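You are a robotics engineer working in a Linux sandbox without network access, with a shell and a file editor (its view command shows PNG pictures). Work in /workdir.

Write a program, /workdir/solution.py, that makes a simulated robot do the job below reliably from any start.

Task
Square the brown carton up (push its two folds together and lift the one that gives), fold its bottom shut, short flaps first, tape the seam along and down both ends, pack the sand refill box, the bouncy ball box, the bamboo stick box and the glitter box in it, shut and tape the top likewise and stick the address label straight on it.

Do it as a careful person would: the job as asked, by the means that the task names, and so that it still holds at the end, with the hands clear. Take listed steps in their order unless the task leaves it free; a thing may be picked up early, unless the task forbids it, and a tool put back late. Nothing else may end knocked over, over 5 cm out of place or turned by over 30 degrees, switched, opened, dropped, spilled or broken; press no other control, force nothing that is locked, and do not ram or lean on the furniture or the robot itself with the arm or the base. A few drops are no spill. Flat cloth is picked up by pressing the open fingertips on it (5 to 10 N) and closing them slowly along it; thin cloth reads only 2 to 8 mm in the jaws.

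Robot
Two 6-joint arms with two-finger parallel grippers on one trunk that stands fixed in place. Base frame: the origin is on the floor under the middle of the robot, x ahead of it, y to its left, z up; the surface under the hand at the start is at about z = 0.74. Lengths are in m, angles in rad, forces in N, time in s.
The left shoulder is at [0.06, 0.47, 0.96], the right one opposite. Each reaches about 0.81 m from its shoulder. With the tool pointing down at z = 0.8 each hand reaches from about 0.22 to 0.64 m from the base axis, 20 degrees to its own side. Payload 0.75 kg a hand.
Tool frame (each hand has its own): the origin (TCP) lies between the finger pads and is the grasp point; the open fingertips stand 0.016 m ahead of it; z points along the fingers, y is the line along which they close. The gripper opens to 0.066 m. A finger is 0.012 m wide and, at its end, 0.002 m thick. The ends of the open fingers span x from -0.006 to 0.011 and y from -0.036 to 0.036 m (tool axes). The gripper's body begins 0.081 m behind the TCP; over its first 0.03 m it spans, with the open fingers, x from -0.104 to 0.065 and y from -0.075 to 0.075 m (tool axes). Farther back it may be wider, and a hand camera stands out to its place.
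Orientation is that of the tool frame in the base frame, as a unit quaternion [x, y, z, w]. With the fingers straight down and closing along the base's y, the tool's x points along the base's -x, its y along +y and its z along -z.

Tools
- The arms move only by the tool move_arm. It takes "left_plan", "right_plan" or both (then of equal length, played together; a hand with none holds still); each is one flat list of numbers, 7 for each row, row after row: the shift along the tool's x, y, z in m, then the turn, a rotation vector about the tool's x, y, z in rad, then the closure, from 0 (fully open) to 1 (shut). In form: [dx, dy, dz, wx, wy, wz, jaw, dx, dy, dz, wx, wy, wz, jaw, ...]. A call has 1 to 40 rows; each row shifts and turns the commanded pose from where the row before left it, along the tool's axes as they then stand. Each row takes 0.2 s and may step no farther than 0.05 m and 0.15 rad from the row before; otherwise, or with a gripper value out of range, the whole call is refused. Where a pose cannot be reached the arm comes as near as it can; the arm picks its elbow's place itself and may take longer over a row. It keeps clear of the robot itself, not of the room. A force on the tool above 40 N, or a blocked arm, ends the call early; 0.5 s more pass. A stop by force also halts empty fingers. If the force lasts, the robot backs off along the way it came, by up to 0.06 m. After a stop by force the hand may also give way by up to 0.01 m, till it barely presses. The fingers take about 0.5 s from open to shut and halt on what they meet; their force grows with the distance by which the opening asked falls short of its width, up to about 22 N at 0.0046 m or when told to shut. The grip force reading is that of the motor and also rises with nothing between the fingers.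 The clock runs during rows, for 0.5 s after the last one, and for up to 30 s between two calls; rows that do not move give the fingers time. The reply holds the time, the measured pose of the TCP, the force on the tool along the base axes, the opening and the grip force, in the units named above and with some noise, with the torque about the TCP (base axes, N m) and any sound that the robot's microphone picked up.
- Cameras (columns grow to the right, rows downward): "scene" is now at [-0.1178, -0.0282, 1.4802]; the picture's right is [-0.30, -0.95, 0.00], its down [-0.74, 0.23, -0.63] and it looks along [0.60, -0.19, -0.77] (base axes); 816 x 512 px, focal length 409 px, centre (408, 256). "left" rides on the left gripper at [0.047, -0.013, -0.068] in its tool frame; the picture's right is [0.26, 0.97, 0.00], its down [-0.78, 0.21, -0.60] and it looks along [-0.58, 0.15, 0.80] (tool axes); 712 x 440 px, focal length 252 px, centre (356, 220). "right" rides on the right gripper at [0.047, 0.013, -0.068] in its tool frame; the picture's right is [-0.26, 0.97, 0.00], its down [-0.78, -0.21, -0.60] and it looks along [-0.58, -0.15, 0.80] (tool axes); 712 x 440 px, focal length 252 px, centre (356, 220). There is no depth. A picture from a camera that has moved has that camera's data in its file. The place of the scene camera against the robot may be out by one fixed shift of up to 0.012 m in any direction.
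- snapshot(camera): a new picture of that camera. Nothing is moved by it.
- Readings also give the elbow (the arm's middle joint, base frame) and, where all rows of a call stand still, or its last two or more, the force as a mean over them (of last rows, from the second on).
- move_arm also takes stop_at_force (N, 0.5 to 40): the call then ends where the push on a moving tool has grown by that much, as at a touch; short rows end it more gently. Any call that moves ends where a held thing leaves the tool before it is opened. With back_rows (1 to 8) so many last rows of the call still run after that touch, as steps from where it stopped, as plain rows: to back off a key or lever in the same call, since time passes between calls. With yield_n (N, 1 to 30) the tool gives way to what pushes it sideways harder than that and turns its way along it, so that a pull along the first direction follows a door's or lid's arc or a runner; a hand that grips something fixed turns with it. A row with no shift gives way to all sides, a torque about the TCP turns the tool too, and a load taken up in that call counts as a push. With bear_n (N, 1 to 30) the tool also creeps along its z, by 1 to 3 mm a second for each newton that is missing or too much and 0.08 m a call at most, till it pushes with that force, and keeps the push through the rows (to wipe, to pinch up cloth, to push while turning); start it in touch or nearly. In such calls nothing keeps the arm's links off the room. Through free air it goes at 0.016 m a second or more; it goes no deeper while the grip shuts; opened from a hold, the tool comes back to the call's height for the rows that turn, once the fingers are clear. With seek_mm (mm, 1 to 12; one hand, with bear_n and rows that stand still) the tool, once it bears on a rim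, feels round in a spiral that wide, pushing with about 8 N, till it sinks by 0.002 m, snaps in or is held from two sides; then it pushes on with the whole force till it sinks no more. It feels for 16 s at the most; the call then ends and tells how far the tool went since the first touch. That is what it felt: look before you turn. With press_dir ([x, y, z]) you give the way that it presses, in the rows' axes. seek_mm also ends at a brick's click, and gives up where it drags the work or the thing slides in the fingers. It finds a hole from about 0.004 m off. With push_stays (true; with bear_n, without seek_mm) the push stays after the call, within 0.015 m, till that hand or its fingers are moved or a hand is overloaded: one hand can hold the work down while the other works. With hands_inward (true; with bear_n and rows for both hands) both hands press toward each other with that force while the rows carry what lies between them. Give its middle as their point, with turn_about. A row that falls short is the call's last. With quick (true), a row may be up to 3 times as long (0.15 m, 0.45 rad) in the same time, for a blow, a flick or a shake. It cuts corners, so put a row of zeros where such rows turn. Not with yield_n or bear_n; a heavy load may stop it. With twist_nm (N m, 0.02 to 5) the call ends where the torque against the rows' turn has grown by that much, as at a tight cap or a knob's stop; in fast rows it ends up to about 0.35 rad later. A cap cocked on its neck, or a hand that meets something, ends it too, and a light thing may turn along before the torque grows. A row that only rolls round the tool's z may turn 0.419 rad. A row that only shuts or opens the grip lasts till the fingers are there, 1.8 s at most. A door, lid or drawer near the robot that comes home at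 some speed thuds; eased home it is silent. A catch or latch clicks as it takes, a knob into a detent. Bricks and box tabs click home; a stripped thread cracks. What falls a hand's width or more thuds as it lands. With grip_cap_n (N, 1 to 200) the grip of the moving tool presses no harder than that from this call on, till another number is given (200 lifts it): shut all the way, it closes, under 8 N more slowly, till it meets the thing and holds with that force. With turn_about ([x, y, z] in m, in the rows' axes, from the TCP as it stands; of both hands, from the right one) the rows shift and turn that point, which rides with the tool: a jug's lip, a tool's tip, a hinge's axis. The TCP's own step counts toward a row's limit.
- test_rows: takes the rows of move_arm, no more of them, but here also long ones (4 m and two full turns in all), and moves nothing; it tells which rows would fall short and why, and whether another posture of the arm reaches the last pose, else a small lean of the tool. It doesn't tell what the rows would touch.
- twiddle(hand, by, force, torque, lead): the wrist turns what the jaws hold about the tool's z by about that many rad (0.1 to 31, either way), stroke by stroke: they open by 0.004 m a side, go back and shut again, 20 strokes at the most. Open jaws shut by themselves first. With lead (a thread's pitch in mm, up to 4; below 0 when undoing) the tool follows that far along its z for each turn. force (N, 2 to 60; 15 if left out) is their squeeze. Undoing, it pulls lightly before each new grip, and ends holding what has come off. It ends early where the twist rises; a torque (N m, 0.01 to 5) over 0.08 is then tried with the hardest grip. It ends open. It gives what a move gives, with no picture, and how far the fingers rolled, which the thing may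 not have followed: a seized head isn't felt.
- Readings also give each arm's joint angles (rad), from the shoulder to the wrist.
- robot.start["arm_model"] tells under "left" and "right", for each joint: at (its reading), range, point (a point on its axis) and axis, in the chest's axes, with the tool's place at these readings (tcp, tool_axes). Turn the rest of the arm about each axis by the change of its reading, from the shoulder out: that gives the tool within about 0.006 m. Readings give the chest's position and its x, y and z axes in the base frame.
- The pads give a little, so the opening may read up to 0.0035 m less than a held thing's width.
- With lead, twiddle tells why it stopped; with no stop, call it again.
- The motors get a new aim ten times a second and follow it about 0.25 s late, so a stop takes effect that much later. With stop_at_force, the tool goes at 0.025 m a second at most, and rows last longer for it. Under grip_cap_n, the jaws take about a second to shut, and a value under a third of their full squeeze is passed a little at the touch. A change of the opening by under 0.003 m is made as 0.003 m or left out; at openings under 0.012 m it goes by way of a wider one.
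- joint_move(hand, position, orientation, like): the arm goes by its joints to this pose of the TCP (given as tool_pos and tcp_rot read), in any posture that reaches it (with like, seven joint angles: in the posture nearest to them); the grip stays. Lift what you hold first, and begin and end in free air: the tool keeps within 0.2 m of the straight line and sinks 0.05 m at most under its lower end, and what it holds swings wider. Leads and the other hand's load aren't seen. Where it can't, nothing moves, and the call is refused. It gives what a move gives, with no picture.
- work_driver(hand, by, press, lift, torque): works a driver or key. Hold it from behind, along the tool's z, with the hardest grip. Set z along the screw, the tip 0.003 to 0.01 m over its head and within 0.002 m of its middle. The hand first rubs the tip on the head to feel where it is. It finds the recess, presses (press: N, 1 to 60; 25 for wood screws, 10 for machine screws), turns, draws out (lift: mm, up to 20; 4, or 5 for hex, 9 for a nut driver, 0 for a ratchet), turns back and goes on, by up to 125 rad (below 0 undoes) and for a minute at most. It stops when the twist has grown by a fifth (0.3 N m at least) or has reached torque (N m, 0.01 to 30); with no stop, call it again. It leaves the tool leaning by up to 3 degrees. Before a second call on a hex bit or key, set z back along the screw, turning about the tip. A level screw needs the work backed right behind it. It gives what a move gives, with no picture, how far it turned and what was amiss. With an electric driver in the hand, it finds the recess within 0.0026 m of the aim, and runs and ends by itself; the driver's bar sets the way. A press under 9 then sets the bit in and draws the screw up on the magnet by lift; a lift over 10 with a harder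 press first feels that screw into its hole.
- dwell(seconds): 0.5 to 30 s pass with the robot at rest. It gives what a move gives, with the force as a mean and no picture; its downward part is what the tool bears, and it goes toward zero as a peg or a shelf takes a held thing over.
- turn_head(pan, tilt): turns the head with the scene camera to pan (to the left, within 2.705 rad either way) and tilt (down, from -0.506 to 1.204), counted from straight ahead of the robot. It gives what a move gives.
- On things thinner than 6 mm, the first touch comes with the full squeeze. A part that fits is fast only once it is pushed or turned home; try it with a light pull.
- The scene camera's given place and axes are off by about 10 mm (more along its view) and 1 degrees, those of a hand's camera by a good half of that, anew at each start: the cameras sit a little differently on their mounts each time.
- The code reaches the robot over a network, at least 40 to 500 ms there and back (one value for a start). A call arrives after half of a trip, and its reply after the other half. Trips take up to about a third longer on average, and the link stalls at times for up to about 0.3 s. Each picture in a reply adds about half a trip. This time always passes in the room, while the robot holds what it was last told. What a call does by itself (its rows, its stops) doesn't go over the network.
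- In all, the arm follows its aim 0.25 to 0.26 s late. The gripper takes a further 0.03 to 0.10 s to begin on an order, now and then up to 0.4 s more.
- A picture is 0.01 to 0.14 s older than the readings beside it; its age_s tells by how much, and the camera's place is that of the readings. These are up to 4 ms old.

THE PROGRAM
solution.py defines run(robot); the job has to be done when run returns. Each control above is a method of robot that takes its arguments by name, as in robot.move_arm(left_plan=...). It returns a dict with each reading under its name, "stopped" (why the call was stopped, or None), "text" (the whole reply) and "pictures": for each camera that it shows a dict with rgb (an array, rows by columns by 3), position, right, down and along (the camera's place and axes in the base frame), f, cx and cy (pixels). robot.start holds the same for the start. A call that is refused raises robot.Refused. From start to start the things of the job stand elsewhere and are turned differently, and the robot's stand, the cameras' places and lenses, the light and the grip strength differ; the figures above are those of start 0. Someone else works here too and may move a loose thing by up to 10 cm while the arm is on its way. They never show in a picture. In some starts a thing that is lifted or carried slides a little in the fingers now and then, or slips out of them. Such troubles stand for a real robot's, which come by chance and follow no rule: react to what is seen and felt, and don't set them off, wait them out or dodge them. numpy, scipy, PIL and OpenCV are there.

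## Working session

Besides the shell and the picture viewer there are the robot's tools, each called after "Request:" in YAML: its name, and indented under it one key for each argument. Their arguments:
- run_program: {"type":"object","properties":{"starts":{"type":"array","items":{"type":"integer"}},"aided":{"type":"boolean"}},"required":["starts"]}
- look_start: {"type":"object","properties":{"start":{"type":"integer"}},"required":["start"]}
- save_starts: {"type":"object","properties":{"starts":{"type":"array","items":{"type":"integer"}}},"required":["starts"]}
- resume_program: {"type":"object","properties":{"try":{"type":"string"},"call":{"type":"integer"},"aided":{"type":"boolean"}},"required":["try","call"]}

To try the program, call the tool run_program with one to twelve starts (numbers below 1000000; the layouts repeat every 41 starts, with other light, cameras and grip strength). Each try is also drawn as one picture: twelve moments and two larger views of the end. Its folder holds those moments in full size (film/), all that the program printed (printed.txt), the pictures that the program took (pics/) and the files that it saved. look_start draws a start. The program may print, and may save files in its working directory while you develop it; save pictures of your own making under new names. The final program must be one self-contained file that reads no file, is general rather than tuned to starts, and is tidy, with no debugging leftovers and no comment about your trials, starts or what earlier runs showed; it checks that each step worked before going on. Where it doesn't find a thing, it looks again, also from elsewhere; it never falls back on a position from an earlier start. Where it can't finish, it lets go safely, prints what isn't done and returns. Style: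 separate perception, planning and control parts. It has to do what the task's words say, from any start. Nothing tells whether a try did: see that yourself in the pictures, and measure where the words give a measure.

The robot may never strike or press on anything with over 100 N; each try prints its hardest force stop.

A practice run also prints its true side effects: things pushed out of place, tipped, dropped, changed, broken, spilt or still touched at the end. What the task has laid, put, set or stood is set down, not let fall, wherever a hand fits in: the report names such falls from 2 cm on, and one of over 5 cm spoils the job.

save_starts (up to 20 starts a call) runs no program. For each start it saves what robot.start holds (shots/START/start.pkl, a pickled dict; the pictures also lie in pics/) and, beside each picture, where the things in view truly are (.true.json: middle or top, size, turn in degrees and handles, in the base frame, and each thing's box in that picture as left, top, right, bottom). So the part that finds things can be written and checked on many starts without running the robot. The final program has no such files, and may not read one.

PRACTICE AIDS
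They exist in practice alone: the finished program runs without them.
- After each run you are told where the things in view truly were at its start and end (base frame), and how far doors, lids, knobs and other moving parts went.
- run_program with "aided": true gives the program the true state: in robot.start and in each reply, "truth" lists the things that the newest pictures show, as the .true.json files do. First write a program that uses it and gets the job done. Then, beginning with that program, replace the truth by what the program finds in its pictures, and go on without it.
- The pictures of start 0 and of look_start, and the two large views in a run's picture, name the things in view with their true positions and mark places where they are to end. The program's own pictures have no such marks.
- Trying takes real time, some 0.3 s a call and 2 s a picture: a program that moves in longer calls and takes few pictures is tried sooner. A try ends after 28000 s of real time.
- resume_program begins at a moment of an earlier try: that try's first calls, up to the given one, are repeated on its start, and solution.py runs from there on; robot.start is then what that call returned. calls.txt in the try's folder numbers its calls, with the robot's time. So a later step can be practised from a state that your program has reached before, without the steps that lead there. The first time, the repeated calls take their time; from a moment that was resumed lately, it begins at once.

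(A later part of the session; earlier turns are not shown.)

```bash
cd /workdir && wc -l src/*.py && cat mk.sh && cat src/head.py src/kin.py src/world.py
```

```text
   249 src/ctl.py
   169 src/dev.py
    19 src/head.py
   531 src/job.py
   167 src/kin.py
   130 src/plan.py
   377 src/see.py
   392 src/ways.py
   130 src/world.py
  2164 total
#!/bin/bash
# ./mk.sh final | ./mk.sh dev "resume=['049_start12'], stop=5"
cd /workdir; P="src/head.py src/kin.py src/world.py src/see.py src/plan.py src/ways.py src/ctl.py src/job.py"
if [ "$1" = final ]; then cat $P > solution.py; else cat $P src/dev.py $3 > solution.py; echo "CFG.update($2)" >> solution.py; fi
python3 -c "import solution"
"""Erects, tapes, packs, shuts and labels a carton with two arms.

Parts: geometry and kinematics, a model of the things, perception, planning, control, and the job itself.
Lengths are in m, forces in N; angles are in rad, except those of flaps, leans and the gun's pitch (degrees).
"""
from functools import partial
from itertools import product

import cv2
import numpy as np
from scipy.ndimage import map_coordinates
from scipy.optimize import least_squares
from scipy.spatial.transform import Rotation


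class Trouble(Exception):
    """A step cannot be done as planned."""


# ---------------------------------------------------------------- geometry

EX, EY, EZ = np.eye(3)
rad, deg = np.radians, np.degrees


def vec(*v):
    return np.array(v, float)


def unit(v):
    v = np.asarray(v, float)
    return v / np.linalg.norm(v)


def turn(w):
    """Rotation matrix of a rotation vector."""
    return cv2.Rodrigues(np.asarray(w, float))[0]


def turn_of(R):
    """Rotation vector of a rotation matrix."""
    axis = 0.5 * vec(R[2, 1] - R[1, 2], R[0, 2] - R[2, 0], R[1, 0] - R[0, 1])
    sine, cosine = np.linalg.norm(axis), (np.trace(R) - 1) / 2
    if cosine < -0.99:
        return Rotation.from_matrix(R).as_rotvec()
    return axis * np.arctan2(sine, cosine) / max(sine, 1e-12)


def rot_x(a):
    c, s = np.cos(a), np.sin(a)
    return np.array([[1, 0, 0], [0, c, -s], [0, s, c]])


def rot_y(a):
    c, s = np.cos(a), np.sin(a)
    return np.array([[c, 0, s], [0, 1, 0], [-s, 0, c]])


def rot_z(a):
    c, s = np.cos(a), np.sin(a)
    return np.array([[c, -s, 0], [s, c, 0], [0, 0, 1]])


def wrap(a, period=2 * np.pi):
    return (a + period / 2) % period - period / 2


def pose(p=(0, 0, 0), R=None):
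    T = np.eye(4)
    T[:3, 3] = p
    if R is not None:
        T[:3, :3] = R
    return T


def inv(T):
    return pose(-T[:3, :3].T @ T[:3, 3], T[:3, :3].T)


def apply(T, points):
    return np.asarray(points, float) @ T[:3, :3].T + T[:3, 3]


def shifted(T, d):
    return pose(T[:3, 3] + d, T[:3, :3])


def level(x, y, z, yaw):
    return pose((x, y, z), rot_z(yaw))


def yaw_of(T):
    return np.arctan2(T[1, 0], T[0, 0])


def cross(a, b):
    return vec(a[1] * b[2] - a[2] * b[1], a[2] * b[0] - a[0] * b[2], a[0] * b[1] - a[1] * b[0])


def axes(z, y):
    """Tool axes with the fingers along z, closing as nearly as possible along y."""
    z = unit(z)
    y = unit(np.asarray(y, float) - z * np.dot(y, z))
    return np.column_stack([cross(y, z), y, z])


def blend(A, B, s):
    R = A[:3, :3] @ turn(s * turn_of(A[:3, :3].T @ B[:3, :3]))
    return pose(A[:3, 3] + s * (B[:3, 3] - A[:3, 3]), R)


def gap(A, B):
    """Distance and angle between two poses."""
    c = (np.trace(A[:3, :3].T @ B[:3, :3]) - 1) / 2
    return np.linalg.norm(B[:3, 3] - A[:3, 3]), np.arccos(np.clip(c, -1, 1))


def steps(A, B, shift=0.03, angle=0.12):
    """Poses on the straight way from A to B, A left out."""
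    d, a = gap(A, B)
    n = int(max(1, np.ceil(d / shift), np.ceil(a / angle)))
    return [blend(A, B, (i + 1) / n) for i in range(n)]


def through(poses, shift=0.03, angle=0.12):
    """Poses on the straight ways from each pose to the next, the first left out."""
    return [T for A, B in zip(poses, poses[1:]) for T in steps(A, B, shift, angle)]


# -------------------------------------------------------------- kinematics

HANDS = ("left", "right")
SIDE = {"left": 1, "right": -1}
JAW_SPAN, TIP = 0.066, 0.016
SHOULDER = {"left": vec(0.06, 0.47, 0.96), "right": vec(0.06, -0.47, 0.96)}
JOINT_SIGN = {"left": vec(-1, 1, 1, -1, 1, -1), "right": np.ones(6)}
JOINT_LOW = vec(-3.05, -1.81, 0.04, -3.05, -1.83, -3.05)
JOINT_HIGH = vec(3.05, 1.22, 3.10, 3.05, 2.19, 3.05)
UPPER_ARM, FOREARM, HAND = vec(0.05955, 0, 0.3), 0.3, 0.1997
FLANGE = np.array([[0.0, 0, 1], [0, 1, 0], [-1, 0, 0]])


def joints_of(reading, hand):
    return np.delete(np.array(reading[hand + "_joint angles"], float), 2) * JOINT_SIGN[hand]


def chain(hand, q):
    """Tool pose, elbow, wrist and the six joint axes for joint angles q."""
    R1 = rot_z(q[0])
    R2 = R1 @ rot_y(q[1])
    elbow = SHOULDER[hand] + R2 @ UPPER_ARM
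    R3 = R2 @ rot_y(q[2] - np.pi / 2)
    wrist = elbow + FOREARM * R3[:, 0]
    R4 = R3 @ rot_x(q[3])
    R5 = R4 @ rot_y(q[4])
    T = pose(wrist + HAND * R5[:, 0], R5 @ rot_x(q[5]) @ FLANGE)
    return T, elbow, wrist, np.array([EZ, R1[:, 1], R1[:, 1], R3[:, 0], R4[:, 1], R5[:, 0]])


def forward(hand, q):
    return chain(hand, q)[0]


def postures(hand, T, margin=0.03):
    """All elbow-up joint solutions for a tool pose that keep within the joints' ranges."""
    w = T[:3, 3] - HAND * T[:3, 2] - SHOULDER[hand]
    upper, r, d = np.linalg.norm(UPPER_ARM), np.hypot(w[0], w[1]), np.linalg.norm(w)
    if not 0.1 < d < upper + FOREARM - 0.002:
        return []
    lean = np.arctan2(UPPER_ARM[0], UPPER_ARM[2])
    at_shoulder = np.arccos((upper ** 2 + d ** 2 - FOREARM ** 2) / (2 * upper * d))
    at_elbow = np.arccos((upper ** 2 + FOREARM ** 2 - d ** 2) / (2 * upper * FOREARM))
    arm = [np.arctan2(w[1], w[0]), np.arctan2(r, w[2]) - at_shoulder - lean, np.pi - at_elbow + lean]
    M = (rot_z(arm[0]) @ rot_y(arm[1] + arm[2] - np.pi / 2)).T @ T[:3, :3] @ FLANGE.T
    found = []
    for s in (1, -1):
        q = vec(*arm, np.arctan2(s * M[1, 0], -s * M[2, 0]), s * np.arccos(np.clip(M[0, 0], -1, 1)),
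                np.arctan2(s * M[0, 1], s * M[0, 2]))
        if np.all(q > JOINT_LOW + margin) and np.all(q < JOINT_HIGH - margin):
            found.append(q)
    return found


def inverse(hand, T, near, margin=0.03):
    """The joint solution nearest to `near`, or None."""
    return min(postures(hand, T, margin), key=lambda q: np.abs(q - near).sum(), default=None)


# ------------------------------------------------------- model of the things

TABLE, STAND = 0.74, 0.833
BOARD, FLAP = 0.0035, 0.07
LONG, WIDE, HIGH = 0.1, 0.07, 0.0505  # half the carton's inner sizes
ON_FLAPS, ON_BOTTOM = TABLE + HIGH + FLAP, TABLE + HIGH + BOARD / 2  # height of the standing carton's middle
SAND, BALL, BAMBOO, GLITTER = "sand refill box", "bouncy ball box", "bamboo stick box", "glitter box"
BOX_SIZES = {SAND: (0.08, 0.05, 0.036), BALL: (0.08, 0.05, 0.034), BAMBOO: (0.074, 0.044, 0.03),
             GLITTER: (0.07, 0.046, 0.032)}
LABEL_HALF, LABEL_Z = vec(0.057, 0.038, 0), 0.815
ROLLER, ROLLER_RADIUS = vec(0.235, -0.0335, 0), 0.012  # in the gun's frame, whose origin is the handle's middle
GUN_Z = 0.769
GUN_BALLS = np.array([[-0.045, 0, 0, 0.02], [0.0, 0, 0, 0.02], [0.05, 0, 0, 0.02], [0.12, 0.02, 0, 0.04],
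                      [0.15, 0.03, 0, 0.04], [0.18, -0.015, 0, 0.035], [0.225, -0.025, 0, 0.028]])
CORNERS = np.array(list(product((-1, 1), repeat=3)), float)


def block(frame, low, high):
    """A box-shaped obstacle between two corners in a frame: the way into its own frame, and its half sizes."""
    low, high = np.array(low, float), np.array(high, float)
    packed = inv(frame @ pose((low + high) / 2))
    packed[3, :3] = (high - low) / 2
    return packed


class Box:
    """A box that lies on a face; x runs along its length and z points up."""

    def __init__(self, frame, size):
        self.frame, self.size = frame, np.array(size, float)

    def corners(self):
        return apply(self.frame, CORNERS * self.size / 2)

    def block(self):
        return block(self.frame, -self.size / 2, self.size / 2)


class Carton:
    """The carton. Its frame lies in the tube's middle, x along the long walls and z toward the near or upper end.

    `skew` is the angle between the long walls and the end walls. `flaps` holds how far the flaps of the +x, +y, -x
    and -y wall are folded inward, first at the +z end and then at the other.
    """

    LYING = np.column_stack([EY, -EZ, -EX])

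    def __init__(self, frame, skew=np.pi / 2, flaps=None):
        self.frame, self.skew = frame, skew
        self.flaps = np.zeros((2, 4)) if flaps is None else np.array(flaps, float)

    @staticmethod
    def lying_on(ground, skew):
        """The carton on its long wall, whose middle is at `ground`; y there points to the lower fold."""
        return Carton(ground @ pose((0, -WIDE * np.cos(skew), BOARD + WIDE * np.sin(skew)), Carton.LYING), skew)

    def lies(self):
        return self.frame[2, 2] < 0.5

    def ground(self):
        return self.frame @ inv(Carton.lying_on(np.eye(4), self.skew).frame)

    def rim(self):
        return self.frame @ pose(HIGH * EZ)

    def with_flaps(self, short=None, long=None):
        """The same carton with the flaps at its +z end at other angles."""
        flaps = self.flaps.copy()
        for first, angle in enumerate((short, long)):
            if angle is not None:
                flaps[0, first::2] = angle
        return Carton(self.frame, self.skew, flaps)

    def panels(self):
        """The eight corners of each wall and flap."""
        slant, found = vec(np.cos(self.skew), np.sin(self.skew), 0), []
        walls = [(LONG * EX, WIDE * slant, cross(slant, EZ), HIGH - BOARD), (WIDE * slant, LONG * EX, EY, HIGH)]
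        for k, sign in enumerate((1, 1, -1, -1)):
            middle, along, out, hinge = walls[k % 2]
            middle, out = sign * (middle + out * BOARD / 2), sign * out
            found.append(middle + CORNERS @ np.array([along, out * BOARD / 2, hinge * EZ]))
            for end, angle in zip((EZ, -EZ), rad(self.flaps[:, k])):
                reach, face = end * np.cos(angle) - out * np.sin(angle), out * np.cos(angle) + end * np.sin(angle)
                spans = np.array([along - 0.002 * unit(along), face * BOARD / 2, reach * FLAP / 2])
                found.append(middle + hinge * end + reach * FLAP / 2 + CORNERS @ spans)
        return apply(self.frame, np.array(found))

    def block(self):
        corners = apply(inv(self.frame), self.panels().reshape(-1, 3))
        return block(self.frame, corners.min(axis=0), corners.max(axis=0))


class Room:
    """What is known of the things' places."""

    def __init__(self):
        self.carton, self.boxes, self.gun, self.feeder = None, {}, None, None
        self.table_front, self.table_left, self.leaflet_front = 0.26, 0.24, 0.62

    def furniture(self):
        base = np.eye(4)
        return [block(base, (-0.2, -0.7, 0), (0.187, 0.7, STAND)), block(base, (-0.3, -0.04, 0), (-0.115, 0.04, 1.6)),
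                block(pose((self.leaflet_front, 0, TABLE), rot_y(0.2)), (0, -0.6, 0), (0.4, 0.15, 0.4))]

    def feeder_blocks(self):
        if self.feeder is None:
            return []
        return [block(self.feeder, (-0.034, -0.06, -0.08), (0.086, 0.06, 0.002)),
                block(self.feeder, (-0.058, -0.039, -0.002), (0, 0.039, 0.002))]

    def gun_blocks(self):
        if self.gun is None:
            return []
        return [block(self.gun, (-0.065, -0.018, -0.03), (0.085, 0.018, 0.016)),
                block(self.gun, (0.085, -0.03, -0.03), (0.187, 0.073, 0.03)),
                block(self.gun, (0.187, -0.047, -0.03), (0.248, 0.005, 0.03))]

    def blocks(self, *without):
        """All obstacles but the named ones ("table", "carton", "gun", "feeder" or a box)."""
        parts = {name: [box.block()] for name, box in self.boxes.items()}
        parts["table"] = [block(np.eye(4), (0.18, -1, 0), (1.2, 0.5, TABLE))]
        parts["gun"], parts["feeder"] = self.gun_blocks(), self.feeder_blocks()
        parts["carton"] = [] if self.carton is None else [self.carton.block()]
        return np.array(self.furniture() + [b for name, part in parts.items() if name not in without for b in part])

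    def inside_table(self, points):
        """How far the points keep from the table's near and left edge."""
        return min(points[:, 0].min() - self.table_front, self.table_left - points[:, 1].max())
```

```bash
cd /workdir && cat src/see.py
```

```text
# ---------------------------------------------------- perception: pictures

COLOURS = {"card": (-60, 26, 0.17), "tape": (-60, 20, 0.56), "red": (-12, 20, 0.3), "blue": (135, 35, 0.2),
           "green": (-148, 24, 0.34), "purple": (52, 32, 0.17), "table": (-130, 36, 0.09)}  # hue, its tolerance, least saturation
BOX_COLOURS = {SAND: "red", BALL: "blue", BAMBOO: "green", GLITTER: "purple"}
CALIBRATION = {"left": slice(0, 12), "right": slice(12, 24), "scene": slice(24, 30)}  # joint offsets, then the camera's mount
CALIBRATION_SPREAD = np.r_[np.tile(np.repeat((0.015, 0.05, 0.004, 0.01), 3), 2), np.repeat((0.013, 0.018), 3)]
FINGER = np.array([[x, y, z] for z, xs, ys in ((0.019, (-0.009, 0.013), (-0.003, 0.006)), (-0.045, (-0.024, 0.024), (-0.003, 0.03)))
                   for x in xs for y in ys])
FINGER_ROOT = np.array(list(product((-0.045, 0.02), (0.0, 0.055), (-0.045, -0.066))))
STAND_EDGE = np.array(list(product((0.125, 0.191), (-0.7, 0.7), (STAND - 0.01, STAND + 0.003))))


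def ramp(v, width):
    return np.clip(v / width + 0.5, 0, 1)


def twist(v):
    return pose(v[:3], turn(v[3:]))


def sample(image, uv):
    uv = np.asarray(uv, np.float32) - 0.5
    return cv2.remap(image, uv[..., 0], uv[..., 1], cv2.INTER_LINEAR, borderMode=cv2.BORDER_REPLICATE)


class View:
    """A picture, where it was taken from, and what the robot hides in it."""

    def __init__(self, camera, reading, calibration, loads):
        picture = reading["pictures"][camera]
        self.camera, self.f, self.centre = camera, picture["f"], vec(picture["cx"], picture["cy"])
        self.given = pose(picture["position"], axes(picture["along"], picture["down"]))
        self.joints = {hand: joints_of(reading, hand) for hand in HANDS}
        self.openings = {hand: reading[hand + "_opening"] for hand in HANDS}
        self.rgb = cv2.GaussianBlur(np.asarray(picture["rgb"], np.float32), (0, 0), 0.7)
        red, green, blue = np.moveaxis(np.log(self.rgb + 8), 2, 0)
        self.hue, self.saturation = deg(np.arctan2(blue - green, red - green)), np.hypot(blue - green, red - green)
        self.brightness, self.masks, self.loads = self.rgb.max(axis=2), {}, loads
        self.calibrate(calibration)

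    def placed(self, calibration):
        """The way from the base frame into the camera's."""
        own = calibration[CALIBRATION[self.camera]]
        T = self.given @ twist(own[-6:])
        if self.camera in HANDS:
            q = self.joints[self.camera]
            T = forward(self.camera, q + own[:6]) @ inv(forward(self.camera, q)) @ T
        return inv(T)

    def calibrate(self, calibration):
        self.inward = self.placed(calibration)
        self.blind = self.painted(apply(self.inward, [STAND_EDGE] if self.camera == "scene" else np.zeros((0, 8, 3))))
        for hand in HANDS:
            q = self.joints[hand] + calibration[CALIBRATION[hand]][:6]
            T, elbow, wrist, _ = chain(hand, q)
            fingers = [(part + (0, self.openings[hand] / 2, 0)) * (1, s, 1) for s in (1, -1) for part in (FINGER, FINGER_ROOT)]
            self.blind |= self.painted(apply(self.inward @ T, fingers))
            if hand != self.camera:
                links = [[*(a + (b - a) * s), 0.04] for a, b in ((wrist, elbow), (elbow, SHOULDER[hand])) for s in np.linspace(0, 1, 9)]
                balls = np.vstack([arm_balls(hand, q, self.loads[hand])[7:], links])
                self.blind |= self.painted(apply(self.inward, balls[:, None, :3] + CORNERS * (0.85 * balls[:, 3] + 0.004)[:, None, None]))
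        self.blind[[0, -1]] = self.blind[:, [0, -1]] = 1

    def pixels(self, points):
        """Pixels of points in the camera's frame."""
        return self.centre + self.f * points[..., :2] / np.maximum(points[..., 2:], 0.004)

    def on_plane(self, uv, z):
        """The point at height z that is seen at a pixel."""
        T = inv(self.inward)
        ray = T[:3, :3] @ (*((uv - self.centre) / self.f), 1)
        return T[:3, 3] + ray * (z - T[2, 3]) / ray[2]

    def painted(self, parts, shrink=1):
        """A mask of convex parts that are given in the camera's frame."""
        mask = np.zeros([n // shrink for n in self.hue.shape], np.uint8)
        parts = parts[parts[..., 2].max(axis=1) > 0.01]
        for corners in np.clip((self.pixels(parts) / shrink - 0.5) * 8, -1e5, 1e5).astype(np.int32):
            cv2.fillConvexPoly(mask, cv2.convexHull(corners), 1, shift=3)
        return mask

    def mask(self, colour):
        """How surely each pixel has the colour."""
        if colour not in self.masks:
            if colour == "white":
                mask = ramp(0.15 - self.saturation, 0.08) * ramp(self.brightness - 135, 50)
            else:
                hue, tolerance, least = COLOURS[colour]
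                mask = ramp(tolerance - np.abs(wrap(self.hue - hue, 360)), 10) * ramp(self.saturation - least, 0.08)
            if colour == "table":
                mask *= 1 - self.mask("green")
            if colour == "card":
                mask = np.maximum(mask, ramp(self.rgb[..., 0] - 250, 6) * ramp(self.saturation - 0.03, 0.04))
            self.masks[colour] = mask.astype(np.float32)
        return self.masks[colour]

    def overlap(self, shapes):
        """How well the shapes (colour, parts) cover pixels of their colours, in pixels."""
        total = 0.0
        for colour, parts in shapes:
            if (colour, 2) not in self.masks:
                worth = (1.25 * self.mask(colour) - 0.25 - 0.75 * self.mask("table")) * (1 - self.blind)
                self.masks[colour, 2] = cv2.resize(worth, None, fx=0.5, fy=0.5, interpolation=cv2.INTER_AREA)
            covered = self.painted(apply(self.inward, parts), 2)
            total += 4 * cv2.mean(self.masks[colour, 2], covered)[0] * cv2.countNonZero(covered)
        return total

    def blobs(self, colour):
        """The middles of the largest patches of a colour."""
        mask = cv2.morphologyEx(((self.mask(colour) > 0.5) & (self.blind == 0)).astype(np.uint8), cv2.MORPH_CLOSE, np.ones((5, 5)))
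        _, _, stats, middles = cv2.connectedComponentsWithStats(mask)
        return [middles[i] + 0.5 for i in 1 + np.argsort(-stats[1:, cv2.CC_STAT_AREA]) if stats[i, cv2.CC_STAT_AREA] > 30]


# ------------------------------------------------ perception: fitting shapes

class Outline:
    """Points on the visible outline of convex parts (in the camera's frame), and the picture's edges near them."""

    def __init__(self, view, colour, parts, spacing=0.006, only=None):
        self.view, self.colour = view, colour
        i, j = np.triu_indices(parts.shape[1], 1)
        planes = np.cross(parts[:, i], parts[:, j])
        planes /= np.linalg.norm(planes, axis=2, keepdims=True) + 1e-12
        sides = planes @ parts.transpose(0, 2, 1)
        facing = (sides.max(axis=2) < 1e-7).astype(int) - (sides.min(axis=2) > -1e-7)
        part, edge = np.nonzero(facing if only is None else facing * (np.arange(len(parts)) == only)[:, None])
        counts = np.round(np.linalg.norm(parts[part, i[edge]] - parts[part, j[edge]], axis=1) / spacing - 0.2).astype(int)
        share = np.concatenate([np.zeros(0)] + [(np.arange(n) + 0.5) / n for n in counts])
        part, edge = np.repeat(part, counts), np.repeat(edge, counts)
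        self.part, self.ends, self.share = part, (i[edge], j[edge]), share[:, None]
        outward, points = planes[part, edge] * facing[part, edge, None], self.points(parts)
        uv, (rows, columns) = view.pixels(points), view.blind.shape
        seen = (points[:, 2] > 0.03) & (view.blind[np.clip(uv[:, 1], 0, rows - 1).astype(int), np.clip(uv[:, 0], 0, columns - 1).astype(int)] == 0)
        behind = np.full(len(part), np.inf)
        if len(parts) > 1:
            behind = self.depth_behind(parts, points + outward * (0.002 + 1.5 * points[:, 2:] / view.f))
        keep = seen & (behind > 0.012)
        self.part, self.ends, self.share = part[keep], (i[edge][keep], j[edge][keep]), self.share[keep]
        self.uv, self.depth, self.outer = uv[keep], points[keep, 2], np.isinf(behind[keep])
        self.normal = outward[keep, :2] / np.linalg.norm(outward[keep, :2], axis=1, keepdims=True)

    def points(self, parts):
        return parts[..., self.part, self.ends[0], :] * (1 - self.share) + parts[..., self.part, self.ends[1], :] * self.share

    @staticmethod
    def depth_behind(slabs, points):
        """How far behind each point its line of sight first meets one of the slabs."""
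        into = np.linalg.inv((slabs[:, [4, 2, 1]] - slabs[:, :1]) / 2)
        origin, ray = -slabs.mean(axis=1, keepdims=True) @ into, points @ into + 1e-12
        a, b = (-1 - origin) / ray, (1 - origin) / ray
        enter, leave = np.minimum(a, b).max(axis=2), np.maximum(a, b).min(axis=2)
        return (np.where((enter < leave) & (leave > 0), enter, np.inf).min(axis=0) - 1) * np.linalg.norm(points, axis=1)

    def match(self, reach):
        """For each point: how many pixels farther out the best edge within reach lies, and how clear it is (0 to 1)."""
        view, reach = self.view, int(reach)
        if len(self.uv) == 0:
            return np.zeros(0), np.zeros(0)
        across = np.arange(-reach - 4, reach + 5)
        lines = self.uv[:, None] + across[:, None] * self.normal[:, None]
        beside = (self.normal[:, ::-1] * (1.5, -1.5))[:, None]
        rgb, own, table = (sum(sample(image, lines + k * beside) for k in (-1, 0, 1)) / 3
                           for image in (view.rgb, view.mask(self.colour), view.mask("table")))
        step = np.linalg.norm(rgb[:, 2:] - rgb[:, :-2], axis=2) / (rgb[:, 1:-1].mean(axis=2) + 60)
        inside, outside = np.maximum(own[:, :-8], own[:, 2:-6]), np.minimum(own[:, 6:-2], own[:, 8:])
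        change = inside * (1 - outside) * (0.5 + 0.5 * table[:, 6:-2]) * (1 - table[:, 2:-6])
        clear = (1 - np.exp(-step[:, 3:-3] / 0.15)) * np.where(self.outer[:, None], change, 0.6)
        clear *= (sample(view.blind, lines)[:, 4:-4] == 0) & (step[:, 3:-3] >= np.maximum(step[:, 2:-4], step[:, 4:-2]))
        best, rows = np.argmax(clear * np.exp(-0.7 * (across[4:-4] / reach) ** 2), axis=1), np.arange(len(lines))
        a, b, c = (step[rows, best + k] for k in (2, 3, 4))
        return best - reach + np.clip(0.5 * (c - a) / np.maximum(2 * b - a - c, 1e-6), -0.5, 0.5), clear[rows, best]

    def agreement(self, within=0.002):
        """For each point: whether a clear edge lies on it."""
        offset, clear = self.match(4 + 1000 * within)
        return (clear > 0.12) & (np.abs(offset) < 1 + within * self.view.f / self.depth)


def refine(sights, x, spread, reaches):
    """Fit the numbers x to the pictures' edges. `sights(x)` lists (view, colour, parts in the camera's frame)."""
    free, first, x = np.nonzero(spread)[0], np.array(x, float), np.array(x, float)
    for reach in reaches:
        tries = [sights(x)] + [sights(x + 0.01 * spread * (np.arange(len(x)) == i)) for i in free]
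        rows = []
        for k, sight in enumerate(tries[0]):
            outline, view = Outline(*sight), sight[0]
            offset, clear = outline.match(reach * (0.5 if view.camera == "scene" else 1) + 1)
            moved = ((view.pixels(outline.points(np.array([t[k][2] for t in tries[1:]]))) - outline.uv) * outline.normal).sum(axis=2)
            noise = np.hypot(0.6, np.where(outline.outer, 0.001, 0.003) * view.f / outline.depth)
            rows.append(np.column_stack([100 * moved.T / noise[:, None], offset / noise, 0.1 * reach / noise, clear * (clear > 0.1)]))
        rows = np.vstack(rows)
        J, miss, slack, clear = rows[:, :-3], *rows[:, -3:].T
        change, prior = np.zeros(len(free)), (x - first)[free] / spread[free]
        for soft in (4, 2, 1, 1):
            weight = 0.15 * clear / (1 + ((miss - J @ change) / (soft * (1 + slack))) ** 2)
            change = np.linalg.solve(J.T @ (weight[:, None] * J) + np.eye(len(free)), J.T @ (weight * miss) - prior)
        x[free] += change * spread[free]
    return x


def climb(score, x, step):
    """A nearby x with a higher score."""
    x, step, best, halvings = np.array(x, float), np.array(step, float), score(x), 0
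    for _ in range(16):
        before = best
        for i, sign in product(np.nonzero(step)[0], (1, -1)):
            y = x + sign * step * (np.arange(len(x)) == i)
            best, x = max((best, x), (score(y), y), key=lambda k: k[0])
        if best == before:
            step, halvings = step / 2, halvings + 1
            if halvings == 3:
                break
    return x


class Model:
    """A thing that is built from a few numbers; for a thing that lies loose the first three are its x, y and yaw."""

    def __init__(self, build, shapes_of, x, spread):
        self.build, self.shapes_of, self.x, self.spread = build, shapes_of, np.array(x, float), np.array(spread, float)

    def thing(self):
        return self.build(self.x)

    def shapes(self, x):
        return self.shapes_of(self.build(x))

    def sights(self, views, x):
        shapes = self.shapes(x)
        return [(view, colour, apply(view.inward, parts)) for view in views for colour, parts in shapes]

    def fit(self, views, reaches=(24, 12, 6, 4)):
        self.x = refine(partial(self.sights, views), self.x, self.spread, reaches)
        return self

    def support(self, views):
        """The share of the outline that the pictures bear out; low where little of it is in view."""
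        outlines = [Outline(*sight) for sight in self.sights(views, self.x)]
        agree = np.concatenate([outline.agreement()[outline.outer] for outline in outlines])
        return agree.sum() / (len(agree) + 6)

    def filling(self, view):
        """How well the thing's colours fill its outline, from -1 to 1."""
        shapes = self.shapes(self.x)
        return view.overlap(shapes) / (1 + sum(view.painted(apply(view.inward, parts)).sum() for _, parts in shapes))

    def search(self, view, places, yaws):
        """Take the place and yaw at which the thing best covers its colours."""
        def score(x):
            return view.overlap(self.shapes(x))

        seeds = sorted((np.r_[place[:2], yaw, self.x[3:]] for place in places for yaw in yaws), key=score)[-2:]
        step = np.r_[0.012, 0.012, 0.12, np.zeros(len(self.x) - 3)]
        step[3:4] = 0.5 * self.spread[3:4]
        self.x = max((climb(score, seed, step) for seed in seeds), key=score)
        return self

    def scan(self, views, index, values, part):
        """Take the value of one number at which most of a part's outline meets edges."""
        def score(value):
            x = np.where(np.arange(len(self.x)) == index, value, self.x)
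            outlines = [Outline(*sight, only=part) for sight in self.sights(views, x)]
            return sum((outline.agreement(0.005) - 0.5).sum() for outline in outlines)

        self.x[index] = max(values, key=lambda v: score(v) - ((v - self.x[index]) / self.spread[index]) ** 2)


def prism(middle, radius, *heights):
    return np.array([[[*(middle[:2] + radius * vec(np.cos(a), np.sin(a))), z]
                      for z in heights for a in np.linspace(0, 2 * np.pi, 24, endpoint=False)]])


ROLL = vec(0.129, 0.0272, 0)
GUN_SHAPES = [("red", CORNERS[None] * (0.0636, 0.0095, 0.015) + (0.005, 0.001, 0)), ("red", prism(ROLL, 0.038, 0.024)),
              ("tape", prism(ROLL, 0.053, -0.025, 0.024))]
PLACE_SPREAD = (0.03, 0.03, 0.3)


def numbers(frame):
    return [frame[0, 3], frame[1, 3], yaw_of(frame)]


def gun_shapes(frame):
    return [(colour, apply(frame, parts)) for colour, parts in GUN_SHAPES]


def gun_model(frame):
    return Model(lambda x: level(x[0], x[1], GUN_Z, x[2]) @ pose(-ROLL), gun_shapes, numbers(frame @ pose(ROLL)), PLACE_SPREAD)


def label_model(frame):
    corners = CORNERS[None, ::2] * LABEL_HALF
    return Model(lambda x: level(x[0], x[1], frame[2, 3], wrap(x[2], np.pi)), lambda T: [("white", apply(T, corners))],
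                 numbers(frame), PLACE_SPREAD)


def box_model(name, box):
    return Model(lambda x: Box(level(x[0], x[1], box.frame[2, 3], x[2]), box.size),
                 lambda b: [(BOX_COLOURS[name], b.corners()[None])], numbers(box.frame), PLACE_SPREAD)


def carton_model(carton, skew_spread=0.04, flap_spread=4):
    def lying(x):
        return Carton.lying_on(level(x[0], x[1], TABLE, x[2]) @ pose(WIDE * np.cos(x[3]) * EY), x[3])

    def standing(x):
        return Carton(level(x[0], x[1], carton.frame[2, 3], x[2]), x[3], [x[4:], carton.flaps[1]])

    def shapes(c):
        return [("card", c.panels())]

    if carton.lies():
        return Model(lying, shapes, [*carton.frame[:2, 3], yaw_of(carton.ground()), carton.skew], (*PLACE_SPREAD, skew_spread))
    return Model(standing, shapes, [*numbers(carton.frame), carton.skew, *carton.flaps[0]],
                 np.r_[PLACE_SPREAD, skew_spread, np.ones(4) * flap_spread])


def found(view, model_for, colour, z, yaws, most=4):
    """The best fit of a thing to any patch of its colour in the robot's reach, as (merit, model)."""
    best = (-np.inf, None)
    places = [p for p in (view.on_plane(uv, z) for uv in view.blobs(colour)) if -0.15 < p[0] < 0.74 and -0.74 < p[1] < 0.45]
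    for place in places[:most]:
        model = model_for().search(view, [place], yaws).fit([view], (10, 6, 4))
        best = max(best, (model.support([view]) + 0.5 * model.filling(view), model), key=lambda k: k[0])
    return best


def slot_darkness(view, ground):
    """How dark the flat carton is where the slots between its upper flaps should be."""
    x, y = np.meshgrid(np.r_[np.linspace(-0.11, -0.06, 8), np.linspace(0.06, 0.11, 8)], np.linspace(-0.052, -0.028, 25))
    uv = view.pixels(apply(view.inward @ ground, np.dstack([x, y, np.full(x.shape, 0.01)])))
    shade, seen = sample(view.brightness, uv), sample(view.blind, uv).max(axis=0) == 0
    return (1 - shade.min(axis=0) / np.median(shade, axis=0))[seen].sum() / (seen.sum() + 1)


def table_bounds(view):
    """The x of the table's near edge and of the foot of the leaflet, and the y of the table's left edge."""
    xs, ys = np.arange(0.18, 0.85, 0.003), np.arange(-0.5, 0.5, 0.003)
    x, y = np.meshgrid(xs, ys, indexing="ij")
    uv = view.pixels(apply(view.inward, np.dstack([x, y, np.full(x.shape, TABLE)])))
    table, white = (cv2.morphologyEx((sample(view.mask(colour), uv) > 0.5).astype(np.uint8), cv2.MORPH_OPEN, np.ones((3, 3)))
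                    for colour in ("table", "white"))
    _, patches, stats, _ = cv2.connectedComponentsWithStats(table)
    if len(stats) < 2:
        raise Trouble("the table is not in sight")
    table = patches == 1 + np.argmax(stats[1:, cv2.CC_STAT_AREA])
    front, left = xs[np.argmax(table.sum(axis=1) > 25)], ys[::-1][np.argmax(table.sum(axis=0)[::-1] > 25)]
    sheet = (white * (x > front + 0.3) * (y < left - 0.15)).sum(axis=1) > 45
    return front, xs[np.argmax(sheet)] if sheet.any() else xs[-1], left


def calibrated(views, models, calibration):
    """Fit the calibration and the things' places to many pictures at once."""
    cuts = np.cumsum([len(calibration)] + [len(model.x) for model in models])[:-1]
    last = {}

    def remembered(key, function, x):
        if key not in last or not np.array_equal(last[key][0], x):
            last[key] = x, function()
        return last[key][1]

    def sights(x):
        own, *rest = np.split(x, cuts)
        shapes = [shape for model, y in zip(models, rest) for shape in remembered(model, partial(model.shapes, y), y)]
        inward = [remembered(view, partial(view.placed, own), own[CALIBRATION[view.camera]]) for view in views]
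        return [(view, colour, apply(T, parts)) for view, T in zip(views, inward) for colour, parts in shapes]

    x = refine(sights, np.concatenate([calibration] + [model.x for model in models]),
               np.concatenate([CALIBRATION_SPREAD] + [model.spread for model in models]), (45, 30, 18, 10, 6, 4, 3))
    calibration, *rest = np.split(x, cuts)
    for model, y in zip(models, rest):
        model.x = y
    return calibration
```

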